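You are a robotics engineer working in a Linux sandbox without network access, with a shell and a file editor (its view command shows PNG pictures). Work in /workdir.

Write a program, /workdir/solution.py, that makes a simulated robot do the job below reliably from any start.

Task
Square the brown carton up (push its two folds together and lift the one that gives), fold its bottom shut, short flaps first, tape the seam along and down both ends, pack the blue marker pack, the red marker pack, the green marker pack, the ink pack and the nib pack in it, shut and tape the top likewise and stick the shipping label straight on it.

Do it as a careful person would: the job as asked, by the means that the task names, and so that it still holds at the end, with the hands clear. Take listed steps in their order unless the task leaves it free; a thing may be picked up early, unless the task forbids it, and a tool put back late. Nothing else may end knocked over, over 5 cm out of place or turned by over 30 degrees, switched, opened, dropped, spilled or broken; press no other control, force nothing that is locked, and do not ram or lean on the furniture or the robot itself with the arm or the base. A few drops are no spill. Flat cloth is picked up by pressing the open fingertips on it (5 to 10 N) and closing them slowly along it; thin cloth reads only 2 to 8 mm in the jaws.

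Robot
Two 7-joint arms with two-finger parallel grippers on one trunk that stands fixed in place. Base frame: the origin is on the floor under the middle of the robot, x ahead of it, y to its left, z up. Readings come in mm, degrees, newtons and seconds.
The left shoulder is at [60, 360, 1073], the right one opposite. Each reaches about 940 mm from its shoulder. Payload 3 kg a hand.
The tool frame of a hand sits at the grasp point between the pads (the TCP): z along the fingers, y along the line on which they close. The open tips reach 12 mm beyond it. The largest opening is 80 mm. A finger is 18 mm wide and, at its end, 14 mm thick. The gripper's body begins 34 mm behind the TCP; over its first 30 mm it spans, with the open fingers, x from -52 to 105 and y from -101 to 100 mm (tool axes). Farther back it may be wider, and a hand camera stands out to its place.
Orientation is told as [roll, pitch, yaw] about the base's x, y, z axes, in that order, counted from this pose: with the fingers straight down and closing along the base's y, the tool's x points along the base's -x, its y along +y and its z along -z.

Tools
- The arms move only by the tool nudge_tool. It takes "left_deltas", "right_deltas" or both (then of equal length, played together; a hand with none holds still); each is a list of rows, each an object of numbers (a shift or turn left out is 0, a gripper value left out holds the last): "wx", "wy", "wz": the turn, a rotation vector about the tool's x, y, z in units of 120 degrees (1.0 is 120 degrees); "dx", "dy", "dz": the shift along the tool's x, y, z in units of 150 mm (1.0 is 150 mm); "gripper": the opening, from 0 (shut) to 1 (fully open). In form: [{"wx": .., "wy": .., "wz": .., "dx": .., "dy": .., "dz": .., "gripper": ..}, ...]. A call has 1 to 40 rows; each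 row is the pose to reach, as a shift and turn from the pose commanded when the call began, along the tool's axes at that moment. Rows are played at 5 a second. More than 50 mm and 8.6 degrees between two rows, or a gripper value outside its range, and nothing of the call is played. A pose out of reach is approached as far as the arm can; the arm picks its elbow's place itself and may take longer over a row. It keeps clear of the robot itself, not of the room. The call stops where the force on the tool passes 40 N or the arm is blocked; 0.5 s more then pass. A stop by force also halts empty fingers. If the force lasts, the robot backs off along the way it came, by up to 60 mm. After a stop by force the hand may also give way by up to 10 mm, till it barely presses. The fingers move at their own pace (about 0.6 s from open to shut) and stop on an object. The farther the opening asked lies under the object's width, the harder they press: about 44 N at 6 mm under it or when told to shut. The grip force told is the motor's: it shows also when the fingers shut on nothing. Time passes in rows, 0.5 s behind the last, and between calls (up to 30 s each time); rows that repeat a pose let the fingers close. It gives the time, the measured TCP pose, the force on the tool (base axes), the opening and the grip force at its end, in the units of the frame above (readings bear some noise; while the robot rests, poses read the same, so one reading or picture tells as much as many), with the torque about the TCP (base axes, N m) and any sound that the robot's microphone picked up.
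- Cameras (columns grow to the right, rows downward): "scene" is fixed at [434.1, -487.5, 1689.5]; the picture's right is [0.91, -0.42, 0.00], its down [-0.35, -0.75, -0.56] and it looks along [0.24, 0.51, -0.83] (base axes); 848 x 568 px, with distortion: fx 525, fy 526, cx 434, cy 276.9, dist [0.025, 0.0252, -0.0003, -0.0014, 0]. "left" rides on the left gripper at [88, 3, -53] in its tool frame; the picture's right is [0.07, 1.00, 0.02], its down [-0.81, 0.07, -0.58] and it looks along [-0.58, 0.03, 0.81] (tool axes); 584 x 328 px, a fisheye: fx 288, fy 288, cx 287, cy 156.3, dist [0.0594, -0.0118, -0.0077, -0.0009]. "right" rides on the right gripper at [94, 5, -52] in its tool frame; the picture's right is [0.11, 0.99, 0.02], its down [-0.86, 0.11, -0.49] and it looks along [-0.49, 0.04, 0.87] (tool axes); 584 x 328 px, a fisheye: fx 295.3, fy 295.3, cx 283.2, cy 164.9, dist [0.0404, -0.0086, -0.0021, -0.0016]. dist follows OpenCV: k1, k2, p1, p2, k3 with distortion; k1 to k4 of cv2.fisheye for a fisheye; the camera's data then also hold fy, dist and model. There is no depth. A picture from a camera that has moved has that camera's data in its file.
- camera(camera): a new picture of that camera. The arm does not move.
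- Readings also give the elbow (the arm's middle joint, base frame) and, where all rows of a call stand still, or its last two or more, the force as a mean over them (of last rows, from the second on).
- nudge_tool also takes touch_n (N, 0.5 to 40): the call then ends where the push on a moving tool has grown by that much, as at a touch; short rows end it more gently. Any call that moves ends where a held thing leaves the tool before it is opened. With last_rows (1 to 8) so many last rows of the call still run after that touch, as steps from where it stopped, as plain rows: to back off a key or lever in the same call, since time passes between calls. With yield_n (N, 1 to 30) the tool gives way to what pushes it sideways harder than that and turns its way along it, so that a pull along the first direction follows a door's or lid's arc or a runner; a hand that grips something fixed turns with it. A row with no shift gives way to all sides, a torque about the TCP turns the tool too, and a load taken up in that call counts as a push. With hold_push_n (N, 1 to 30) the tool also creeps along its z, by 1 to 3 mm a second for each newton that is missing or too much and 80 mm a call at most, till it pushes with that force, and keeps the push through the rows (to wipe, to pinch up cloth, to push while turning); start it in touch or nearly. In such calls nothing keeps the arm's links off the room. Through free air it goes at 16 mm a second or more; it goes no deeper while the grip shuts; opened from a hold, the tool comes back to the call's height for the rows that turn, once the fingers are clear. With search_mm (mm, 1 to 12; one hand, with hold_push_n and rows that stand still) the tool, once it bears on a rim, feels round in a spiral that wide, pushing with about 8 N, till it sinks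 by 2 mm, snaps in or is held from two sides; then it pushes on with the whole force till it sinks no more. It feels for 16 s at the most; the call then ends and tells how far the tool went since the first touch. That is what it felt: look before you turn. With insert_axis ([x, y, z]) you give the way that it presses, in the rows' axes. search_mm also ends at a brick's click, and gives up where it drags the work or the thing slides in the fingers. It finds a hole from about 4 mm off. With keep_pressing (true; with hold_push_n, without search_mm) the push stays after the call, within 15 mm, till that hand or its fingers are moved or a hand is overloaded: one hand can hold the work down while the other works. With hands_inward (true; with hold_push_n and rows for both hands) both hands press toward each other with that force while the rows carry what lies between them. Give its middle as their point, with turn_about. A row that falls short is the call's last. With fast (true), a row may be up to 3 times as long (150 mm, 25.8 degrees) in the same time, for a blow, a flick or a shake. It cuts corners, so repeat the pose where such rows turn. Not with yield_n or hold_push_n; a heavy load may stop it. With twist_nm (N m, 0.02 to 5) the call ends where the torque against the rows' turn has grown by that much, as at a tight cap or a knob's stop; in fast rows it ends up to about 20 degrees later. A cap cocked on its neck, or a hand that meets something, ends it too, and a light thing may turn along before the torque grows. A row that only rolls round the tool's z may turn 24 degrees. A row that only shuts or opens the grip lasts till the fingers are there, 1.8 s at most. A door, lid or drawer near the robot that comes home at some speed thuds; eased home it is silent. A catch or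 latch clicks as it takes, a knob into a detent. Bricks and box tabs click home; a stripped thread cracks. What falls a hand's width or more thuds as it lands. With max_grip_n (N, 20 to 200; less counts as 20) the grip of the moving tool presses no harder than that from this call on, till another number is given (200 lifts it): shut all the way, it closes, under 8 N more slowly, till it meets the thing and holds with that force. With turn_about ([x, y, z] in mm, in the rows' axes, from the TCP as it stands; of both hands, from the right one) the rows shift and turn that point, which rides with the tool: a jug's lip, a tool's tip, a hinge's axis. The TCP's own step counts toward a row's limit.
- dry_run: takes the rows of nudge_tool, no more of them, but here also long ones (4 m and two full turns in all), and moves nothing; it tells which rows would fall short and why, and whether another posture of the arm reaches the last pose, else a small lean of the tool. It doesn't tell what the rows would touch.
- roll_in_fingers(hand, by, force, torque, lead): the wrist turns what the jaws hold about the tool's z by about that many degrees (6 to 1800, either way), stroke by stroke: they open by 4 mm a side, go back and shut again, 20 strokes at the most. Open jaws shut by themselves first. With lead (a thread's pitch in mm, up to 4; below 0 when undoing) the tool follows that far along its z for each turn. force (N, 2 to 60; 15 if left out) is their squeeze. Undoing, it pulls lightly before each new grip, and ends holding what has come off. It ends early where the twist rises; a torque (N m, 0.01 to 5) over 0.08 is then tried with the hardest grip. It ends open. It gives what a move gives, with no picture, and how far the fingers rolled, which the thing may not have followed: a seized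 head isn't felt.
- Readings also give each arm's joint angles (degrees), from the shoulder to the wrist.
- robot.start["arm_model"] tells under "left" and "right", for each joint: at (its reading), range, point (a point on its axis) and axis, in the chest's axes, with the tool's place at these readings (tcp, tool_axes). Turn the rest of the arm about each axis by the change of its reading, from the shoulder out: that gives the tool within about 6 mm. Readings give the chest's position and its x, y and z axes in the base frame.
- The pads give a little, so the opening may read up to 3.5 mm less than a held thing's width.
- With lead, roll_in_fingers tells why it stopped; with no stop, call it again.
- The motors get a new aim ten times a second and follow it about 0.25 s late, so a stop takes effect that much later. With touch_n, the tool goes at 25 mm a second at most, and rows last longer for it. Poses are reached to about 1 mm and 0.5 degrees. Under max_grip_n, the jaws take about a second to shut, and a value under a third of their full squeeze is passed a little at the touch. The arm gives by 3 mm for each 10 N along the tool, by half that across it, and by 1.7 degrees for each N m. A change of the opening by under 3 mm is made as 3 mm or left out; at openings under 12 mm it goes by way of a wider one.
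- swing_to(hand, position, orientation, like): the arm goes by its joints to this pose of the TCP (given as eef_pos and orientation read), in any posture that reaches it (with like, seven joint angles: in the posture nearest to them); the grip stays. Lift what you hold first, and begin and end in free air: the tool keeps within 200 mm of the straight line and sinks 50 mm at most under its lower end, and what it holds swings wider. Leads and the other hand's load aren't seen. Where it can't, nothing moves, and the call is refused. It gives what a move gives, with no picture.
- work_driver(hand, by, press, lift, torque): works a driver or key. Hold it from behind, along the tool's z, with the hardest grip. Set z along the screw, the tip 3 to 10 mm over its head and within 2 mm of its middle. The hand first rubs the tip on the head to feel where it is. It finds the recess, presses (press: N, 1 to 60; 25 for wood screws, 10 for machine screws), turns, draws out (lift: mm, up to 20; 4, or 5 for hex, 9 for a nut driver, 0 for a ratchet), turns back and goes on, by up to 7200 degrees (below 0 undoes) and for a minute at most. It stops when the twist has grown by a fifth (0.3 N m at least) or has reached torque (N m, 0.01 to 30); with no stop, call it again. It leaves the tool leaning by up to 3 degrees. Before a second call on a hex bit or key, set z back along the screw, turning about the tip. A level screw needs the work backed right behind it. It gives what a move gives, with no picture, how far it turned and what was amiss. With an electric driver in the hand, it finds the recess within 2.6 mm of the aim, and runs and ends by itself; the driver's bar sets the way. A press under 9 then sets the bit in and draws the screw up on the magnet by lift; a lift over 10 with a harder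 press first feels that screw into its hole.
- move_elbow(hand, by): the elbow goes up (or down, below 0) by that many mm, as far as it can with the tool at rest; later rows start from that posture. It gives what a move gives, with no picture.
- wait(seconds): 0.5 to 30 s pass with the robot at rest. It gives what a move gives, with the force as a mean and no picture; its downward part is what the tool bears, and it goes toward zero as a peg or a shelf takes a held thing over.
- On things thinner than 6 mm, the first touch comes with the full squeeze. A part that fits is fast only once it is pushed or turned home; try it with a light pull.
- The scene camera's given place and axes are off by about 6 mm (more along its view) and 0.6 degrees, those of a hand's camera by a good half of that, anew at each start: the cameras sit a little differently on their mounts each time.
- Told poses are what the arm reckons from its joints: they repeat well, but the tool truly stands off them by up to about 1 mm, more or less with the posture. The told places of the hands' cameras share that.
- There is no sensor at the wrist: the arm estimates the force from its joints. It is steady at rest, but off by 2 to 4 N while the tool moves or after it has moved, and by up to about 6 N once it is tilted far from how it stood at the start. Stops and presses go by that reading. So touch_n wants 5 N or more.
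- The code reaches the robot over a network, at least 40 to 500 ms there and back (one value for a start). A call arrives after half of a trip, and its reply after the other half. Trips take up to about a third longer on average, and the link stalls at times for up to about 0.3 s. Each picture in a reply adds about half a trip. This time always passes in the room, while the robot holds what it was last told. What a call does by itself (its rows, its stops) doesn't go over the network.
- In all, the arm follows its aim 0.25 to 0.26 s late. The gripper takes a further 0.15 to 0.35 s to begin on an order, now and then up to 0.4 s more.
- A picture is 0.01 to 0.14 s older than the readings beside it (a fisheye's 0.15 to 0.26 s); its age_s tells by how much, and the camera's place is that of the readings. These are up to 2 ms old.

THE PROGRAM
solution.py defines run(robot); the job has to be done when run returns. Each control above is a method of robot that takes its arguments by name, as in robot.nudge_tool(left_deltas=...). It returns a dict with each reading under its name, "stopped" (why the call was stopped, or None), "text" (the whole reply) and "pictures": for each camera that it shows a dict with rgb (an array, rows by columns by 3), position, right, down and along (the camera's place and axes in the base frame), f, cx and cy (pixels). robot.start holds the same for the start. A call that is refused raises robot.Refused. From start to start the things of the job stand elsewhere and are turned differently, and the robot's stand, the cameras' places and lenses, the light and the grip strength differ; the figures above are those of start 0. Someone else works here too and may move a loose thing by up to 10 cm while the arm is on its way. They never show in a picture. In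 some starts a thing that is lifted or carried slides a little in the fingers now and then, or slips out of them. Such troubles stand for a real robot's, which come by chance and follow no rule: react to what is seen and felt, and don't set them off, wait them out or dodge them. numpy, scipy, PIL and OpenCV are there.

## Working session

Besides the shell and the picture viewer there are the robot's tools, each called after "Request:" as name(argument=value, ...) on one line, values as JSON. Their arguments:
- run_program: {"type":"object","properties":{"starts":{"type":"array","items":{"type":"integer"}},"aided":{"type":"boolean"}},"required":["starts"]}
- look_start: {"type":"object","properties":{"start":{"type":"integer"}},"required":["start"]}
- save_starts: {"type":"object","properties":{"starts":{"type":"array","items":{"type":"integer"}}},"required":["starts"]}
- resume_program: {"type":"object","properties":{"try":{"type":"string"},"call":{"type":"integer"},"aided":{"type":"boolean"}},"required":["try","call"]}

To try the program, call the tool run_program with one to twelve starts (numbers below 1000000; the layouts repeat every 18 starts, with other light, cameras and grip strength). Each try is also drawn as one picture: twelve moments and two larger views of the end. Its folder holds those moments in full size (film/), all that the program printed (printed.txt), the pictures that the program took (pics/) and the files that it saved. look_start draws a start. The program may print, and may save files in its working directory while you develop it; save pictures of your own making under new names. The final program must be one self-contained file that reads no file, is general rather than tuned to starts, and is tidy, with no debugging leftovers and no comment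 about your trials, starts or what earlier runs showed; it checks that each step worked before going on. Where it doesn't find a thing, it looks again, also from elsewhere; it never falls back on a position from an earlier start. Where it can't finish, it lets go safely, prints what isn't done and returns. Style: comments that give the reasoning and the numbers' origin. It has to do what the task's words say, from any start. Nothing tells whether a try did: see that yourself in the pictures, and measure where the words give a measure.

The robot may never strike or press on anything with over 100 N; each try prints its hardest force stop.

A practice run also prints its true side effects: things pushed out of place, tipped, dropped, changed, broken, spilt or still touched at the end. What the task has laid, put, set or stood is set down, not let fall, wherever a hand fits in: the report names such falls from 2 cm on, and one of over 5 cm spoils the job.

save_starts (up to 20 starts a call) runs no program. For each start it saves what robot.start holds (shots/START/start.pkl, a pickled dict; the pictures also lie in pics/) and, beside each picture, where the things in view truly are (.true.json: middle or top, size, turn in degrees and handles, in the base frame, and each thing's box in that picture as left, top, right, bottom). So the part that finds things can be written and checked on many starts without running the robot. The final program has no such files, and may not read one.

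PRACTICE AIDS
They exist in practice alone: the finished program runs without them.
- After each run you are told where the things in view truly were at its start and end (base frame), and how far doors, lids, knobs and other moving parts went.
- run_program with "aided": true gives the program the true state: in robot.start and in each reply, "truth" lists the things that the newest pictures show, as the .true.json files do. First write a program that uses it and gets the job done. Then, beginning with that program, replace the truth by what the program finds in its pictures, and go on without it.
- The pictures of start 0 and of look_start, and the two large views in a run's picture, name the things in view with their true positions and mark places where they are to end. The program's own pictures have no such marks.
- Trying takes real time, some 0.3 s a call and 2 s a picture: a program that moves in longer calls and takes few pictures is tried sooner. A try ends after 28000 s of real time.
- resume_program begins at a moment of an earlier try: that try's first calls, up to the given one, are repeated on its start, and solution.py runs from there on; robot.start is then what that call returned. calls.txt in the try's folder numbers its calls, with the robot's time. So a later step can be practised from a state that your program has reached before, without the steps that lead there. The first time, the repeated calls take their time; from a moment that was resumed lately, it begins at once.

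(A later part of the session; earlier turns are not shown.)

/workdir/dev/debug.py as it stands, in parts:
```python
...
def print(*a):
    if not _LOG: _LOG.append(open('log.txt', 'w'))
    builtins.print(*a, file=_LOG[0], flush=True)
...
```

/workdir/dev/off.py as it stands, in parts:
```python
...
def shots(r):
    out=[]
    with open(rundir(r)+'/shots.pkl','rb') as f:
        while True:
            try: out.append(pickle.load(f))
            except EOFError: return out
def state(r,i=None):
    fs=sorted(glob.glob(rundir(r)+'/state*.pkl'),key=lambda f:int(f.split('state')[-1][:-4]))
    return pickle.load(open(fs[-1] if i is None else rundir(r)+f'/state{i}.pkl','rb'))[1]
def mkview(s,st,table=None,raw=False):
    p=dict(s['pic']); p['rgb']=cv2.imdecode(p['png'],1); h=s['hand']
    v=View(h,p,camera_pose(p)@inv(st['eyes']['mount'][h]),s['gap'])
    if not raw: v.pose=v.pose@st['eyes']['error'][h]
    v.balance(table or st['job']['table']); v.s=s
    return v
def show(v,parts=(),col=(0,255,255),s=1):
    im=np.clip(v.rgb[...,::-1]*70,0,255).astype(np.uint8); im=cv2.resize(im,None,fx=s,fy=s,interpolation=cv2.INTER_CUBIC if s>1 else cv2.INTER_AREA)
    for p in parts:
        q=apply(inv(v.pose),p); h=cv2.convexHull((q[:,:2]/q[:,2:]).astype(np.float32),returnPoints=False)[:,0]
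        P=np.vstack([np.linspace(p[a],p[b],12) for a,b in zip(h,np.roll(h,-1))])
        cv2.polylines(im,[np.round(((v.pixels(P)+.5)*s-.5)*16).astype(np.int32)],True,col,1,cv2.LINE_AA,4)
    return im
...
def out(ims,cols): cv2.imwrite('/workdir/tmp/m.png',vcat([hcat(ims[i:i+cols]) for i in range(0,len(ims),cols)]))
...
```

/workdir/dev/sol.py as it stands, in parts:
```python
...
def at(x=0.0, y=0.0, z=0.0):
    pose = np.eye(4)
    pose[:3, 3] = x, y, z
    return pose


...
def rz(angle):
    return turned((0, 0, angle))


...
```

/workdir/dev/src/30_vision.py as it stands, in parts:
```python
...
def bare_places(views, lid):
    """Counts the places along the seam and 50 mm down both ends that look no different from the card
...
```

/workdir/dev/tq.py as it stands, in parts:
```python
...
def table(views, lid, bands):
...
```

```bash
cd /workdir/dev && python3 - <<'E'
from off import *
from tq import table
import warnings; warnings.simplefilter('ignore')
ims = []
for r in ('79.109', '75.98', '79.115'):
    st = state(r); S = [s for s in shots(r) if 'taping' in s['step']]
    idx = [i for i, s in enumerate(S) if s['where'][0].startswith(('tape_seam', 'check_tape', 'see_tape'))]
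    print(r, [(S[i]['n'], S[i]['where'][0]) for i in idx] or {s['where'][0].split(':')[0] for s in S})
    if not idx: continue
    i = idx[0]; vs = [mkview(s, st) for s in S[i:i + 2] + S[i - 2:i]]
    c = [x for x in S[i]['truth'] if x['name'] == 'brown carton'][0]
    lid = at(*c['centre']) @ rz(c['yaw']) @ at(0, 77, 54) @ rz(180 * (abs(c['yaw']) > 90))
    print(bare_places(vs, lid), np.nan_to_num(np.nanmax(table(vs, lid, ((7, 16), (32, 42)))[..., 0], 0), nan=-1).astype(int))
    ims += [show(v) for v in vs[:2]]
out(ims, 2)
E
```

```text
79.109 [(213, 'tape_seam:1179'), (214, 'tape_seam:1179')]
3 [72 77 73 67 67 65 66 67 70 68 70 68  1  0  0 59 58 59]
75.98 set()
79.115 {'look', 'find_gun'}
```

View /workdir/tmp/m.png

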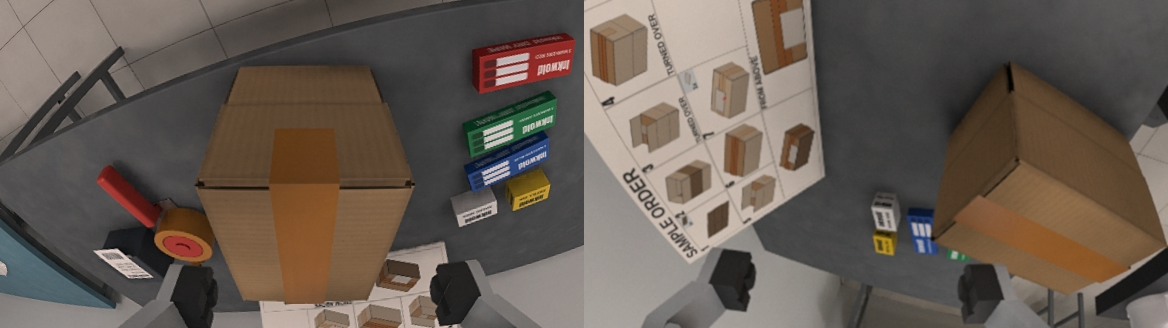

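```bash
cd /workdir/runs && python3 - <<'E'
import glob, re, collections, numpy as np
M = collections.defaultdict(list)
for f in glob.glob('090*/log.txt') + glob.glob('104*/log.txt') + glob.glob('113*/log.txt') + glob.glob('110*/log.txt'):
    step = None
    for l in open(f):
        if l.startswith('== ') and l.split()[1].isdigit(): step = int(l.split()[1])
        m = re.match(r'  (.*?): .* m(-?[\d.]+) (\w+)?', l)
        if m:
            k = m[1] if m[1] != 'box' else f'box{step:02d}'
            M[k + ('' if m[1] == 'box' else ' ' + m[3])].append((float(m[2]), f.split('/')[0][-3:]))
for k in sorted(M): v = sorted(M[k]); print(k, len(v), v[:3], 'med', v[len(v) // 2][0])
E
cd ../dev; python3 chk.py 117 218 219 220 221 222 223 225 226 227 228 229
```

```text
blue marker pack confirm 39 [(0.84, '181'), (0.89, '151'), (0.91, '213')] med 0.98
blue marker pack find 29 [(0.84, '166'), (0.84, '181'), (0.86, '213')] med 0.96
blue marker pack find_packs 13 [(0.87, '146'), (0.95, '144'), (0.96, '149')] med 0.97
blue marker pack measure 15 [(0.74, '211'), (0.75, '175'), (0.81, '216')] med 0.98
blue marker pack pack 24 [(0.87, '211'), (0.88, '146'), (0.9, '151')] med 0.92
blue marker pack survey 31 [(0.75, '157'), (0.75, '157'), (0.76, '157')] med 0.94
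box04 30 [(0.92, '144'), (0.92, '149'), (0.92, '153')] med 0.94
box05 25 [(0.92, '149'), (0.92, '152'), (0.92, '153')] med 0.94
box06 51 [(0.93, '149'), (0.93, '153'), (0.93, '153')] med 0.95
box08 25 [(0.91, '149'), (0.92, '144'), (0.92, '146')] med 0.93
box09 50 [(0.9, '153'), (0.91, '146'), (0.91, '160')] med 0.95
box10 33 [(0.88, '145'), (0.88, '145'), (0.88, '145')] med 0.95
box11 27 [(0.8, '153'), (0.81, '152'), (0.81, '160')] med 0.83
box12 28 [(0.7, '160'), (0.71, '154'), (0.71, '154')] med 0.75
box13 28 [(0.65, '160'), (0.66, '152'), (0.66, '173')] med 0.72
box14 25 [(0.69, '160'), (0.7, '152'), (0.7, '153')] med 0.75
box15 24 [(0.66, '152'), (0.66, '153'), (0.68, '160')] med 0.72
box16 29 [(0.75, '153'), (0.76, '152'), (0.77, '160')] med 0.82
box17 24 [(0.8, '168'), (0.82, '144'), (0.82, '161')] med 0.85
box18 52 [(0.89, '213'), (0.9, '161'), (0.91, '146')] med 0.93
box20 24 [(0.91, '149'), (0.91, '153'), (0.92, '152')] med 0.94
flat carton confirm 58 [(0.98, '153'), (0.98, '160'), (0.98, '216')] med 0.99
flat carton square_up 58 [(0.98, '144'), (0.98, '144'), (0.98, '144')] med 0.99
flat carton survey 31 [(0.94, '146'), (0.94, '154'), (0.95, '147')] med 0.98
green marker pack confirm 31 [(0.94, '161'), (0.95, '211'), (0.96, '217')] med 0.98
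green marker pack find 70 [(0.7, '168'), (0.71, '168'), (0.72, '168')] med 0.96
green marker pack find_packs 34 [(0.81, '149'), (0.82, '147'), (0.86, '147')] med 0.96
green marker pack measure 15 [(0.67, '211'), (0.68, '217'), (0.69, '175')] med 0.82
green marker pack pack 24 [(0.98, '151'), (0.99, '146'), (0.99, '158')] med 1.0
green marker pack survey 31 [(0.68, '157'), (0.68, '157'), (0.69, '157')] med 0.86
ink pack confirm 44 [(0.93, '146'), (0.94, '168'), (0.94, '211')] med 0.97
ink pack find 101 [(0.92, '211'), (0.94, '211'), (0.94, '216')] med 0.97
ink pack find_packs 51 [(0.93, '146'), (0.94, '146'), (0.94, '146')] med 0.97
ink pack measure 15 [(0.71, '211'), (0.73, '175'), (0.83, '216')] med 0.94
ink pack pack 24 [(1.0, '144'), (1.0, '146'), (1.0, '147')] med 1.0
ink pack survey 31 [(0.72, '157'), (0.72, '157'), (0.72, '157')] med 0.93
label survey 25 [(0.93, '152'), (0.93, '181'), (0.94, '168')] med 0.96
label take_label 24 [(0.96, '149'), (0.97, '151'), (0.97, '152')] med 0.98
nib pack confirm 44 [(0.83, '151'), (0.84, '166'), (0.85, '181')] med 0.88
nib pack find 128 [(0.84, '181'), (0.84, '181'), (0.85, '181')] med 0.9
nib pack find_packs 66 [(0.86, '152'), (0.86, '152'), (0.87, '149')] med 0.9
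nib pack pack 24 [(0.96, '173'), (0.97, '161'), (0.99, '151')] med 1.0
nib pack survey 25 [(0.64, '151'), (0.67, '149'), (0.7, '145')] med 0.83
red marker pack confirm 29 [(0.97, '151'), (0.98, '146'), (0.98, '149')] med 0.99
red marker pack find 49 [(0.97, '159'), (0.97, '163'), (0.97, '175')] med 0.98
red marker pack find_packs 23 [(0.93, '146'), (0.96, '145'), (0.97, '145')] med 0.98
red marker pack measure 15 [(0.73, '175'), (0.75, '211'), (0.86, '163')] med 0.99
red marker pack pack 24 [(0.87, '147'), (0.91, '216'), (0.95, '210')] med 1.0
red marker pack survey 31 [(0.7, '157'), (0.71, '157'), (0.71, '157')] med 0.96
tape gun find 59 [(0.91, '160'), (0.91, '160'), (0.91, '211')] med 0.93
tape gun find_gun 34 [(0.9, '152'), (0.9, '153'), (0.9, '153')] med 0.94
tape gun survey 25 [(0.9, '181'), (0.91, '147'), (0.91, '152')] med 0.93
```

View /workdir/tmp/c0.png

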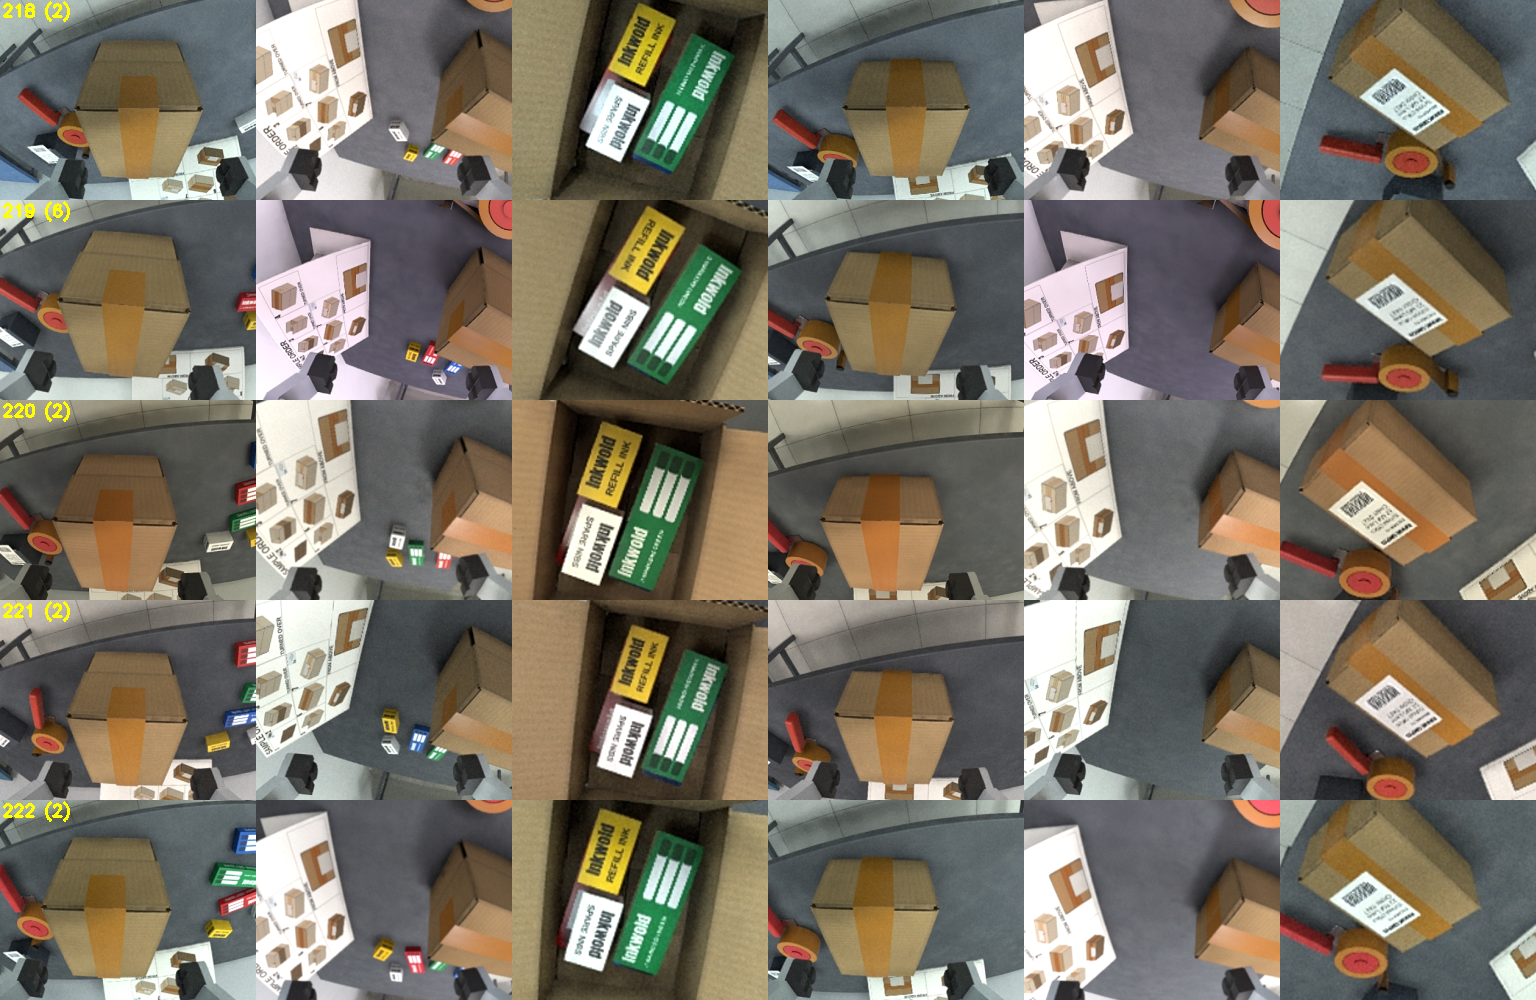

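View /workdir/tmp/c1.png

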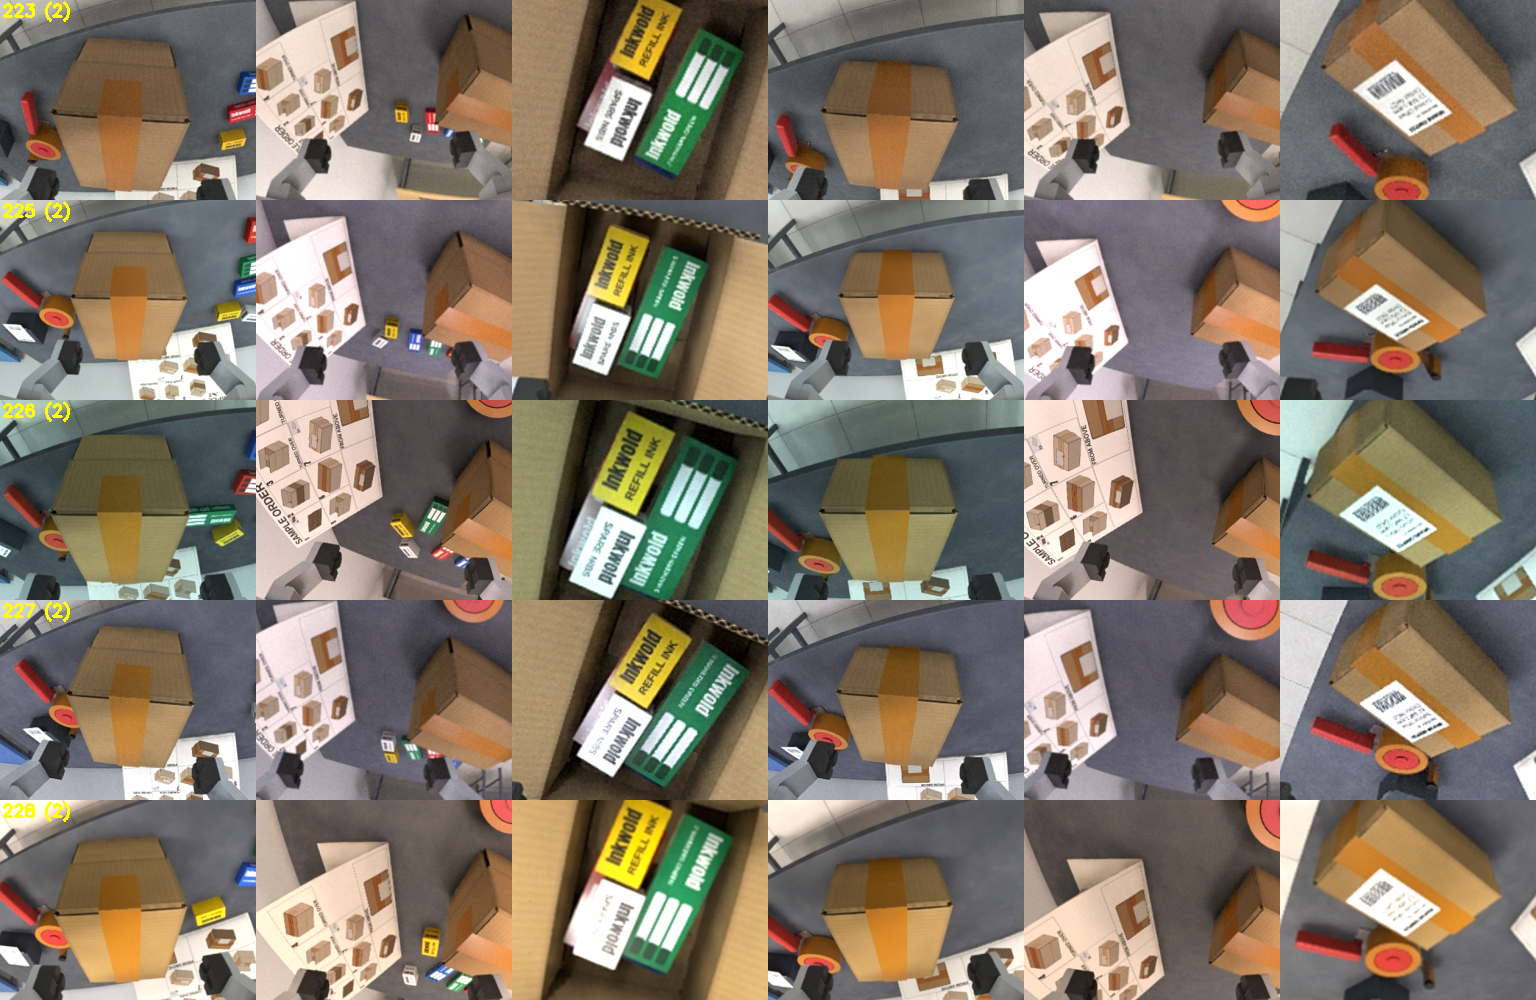

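```bash
cd /workdir/dev && python3 build.py final && cp ../solution.py final_run118.py && rm -rf src_118 && cp -r src src_118 && wc -l ../solution.py && grep -c "SPY\|pickle\|open(" ../solution.py
```

```text
1715 ../solution.py
0
```

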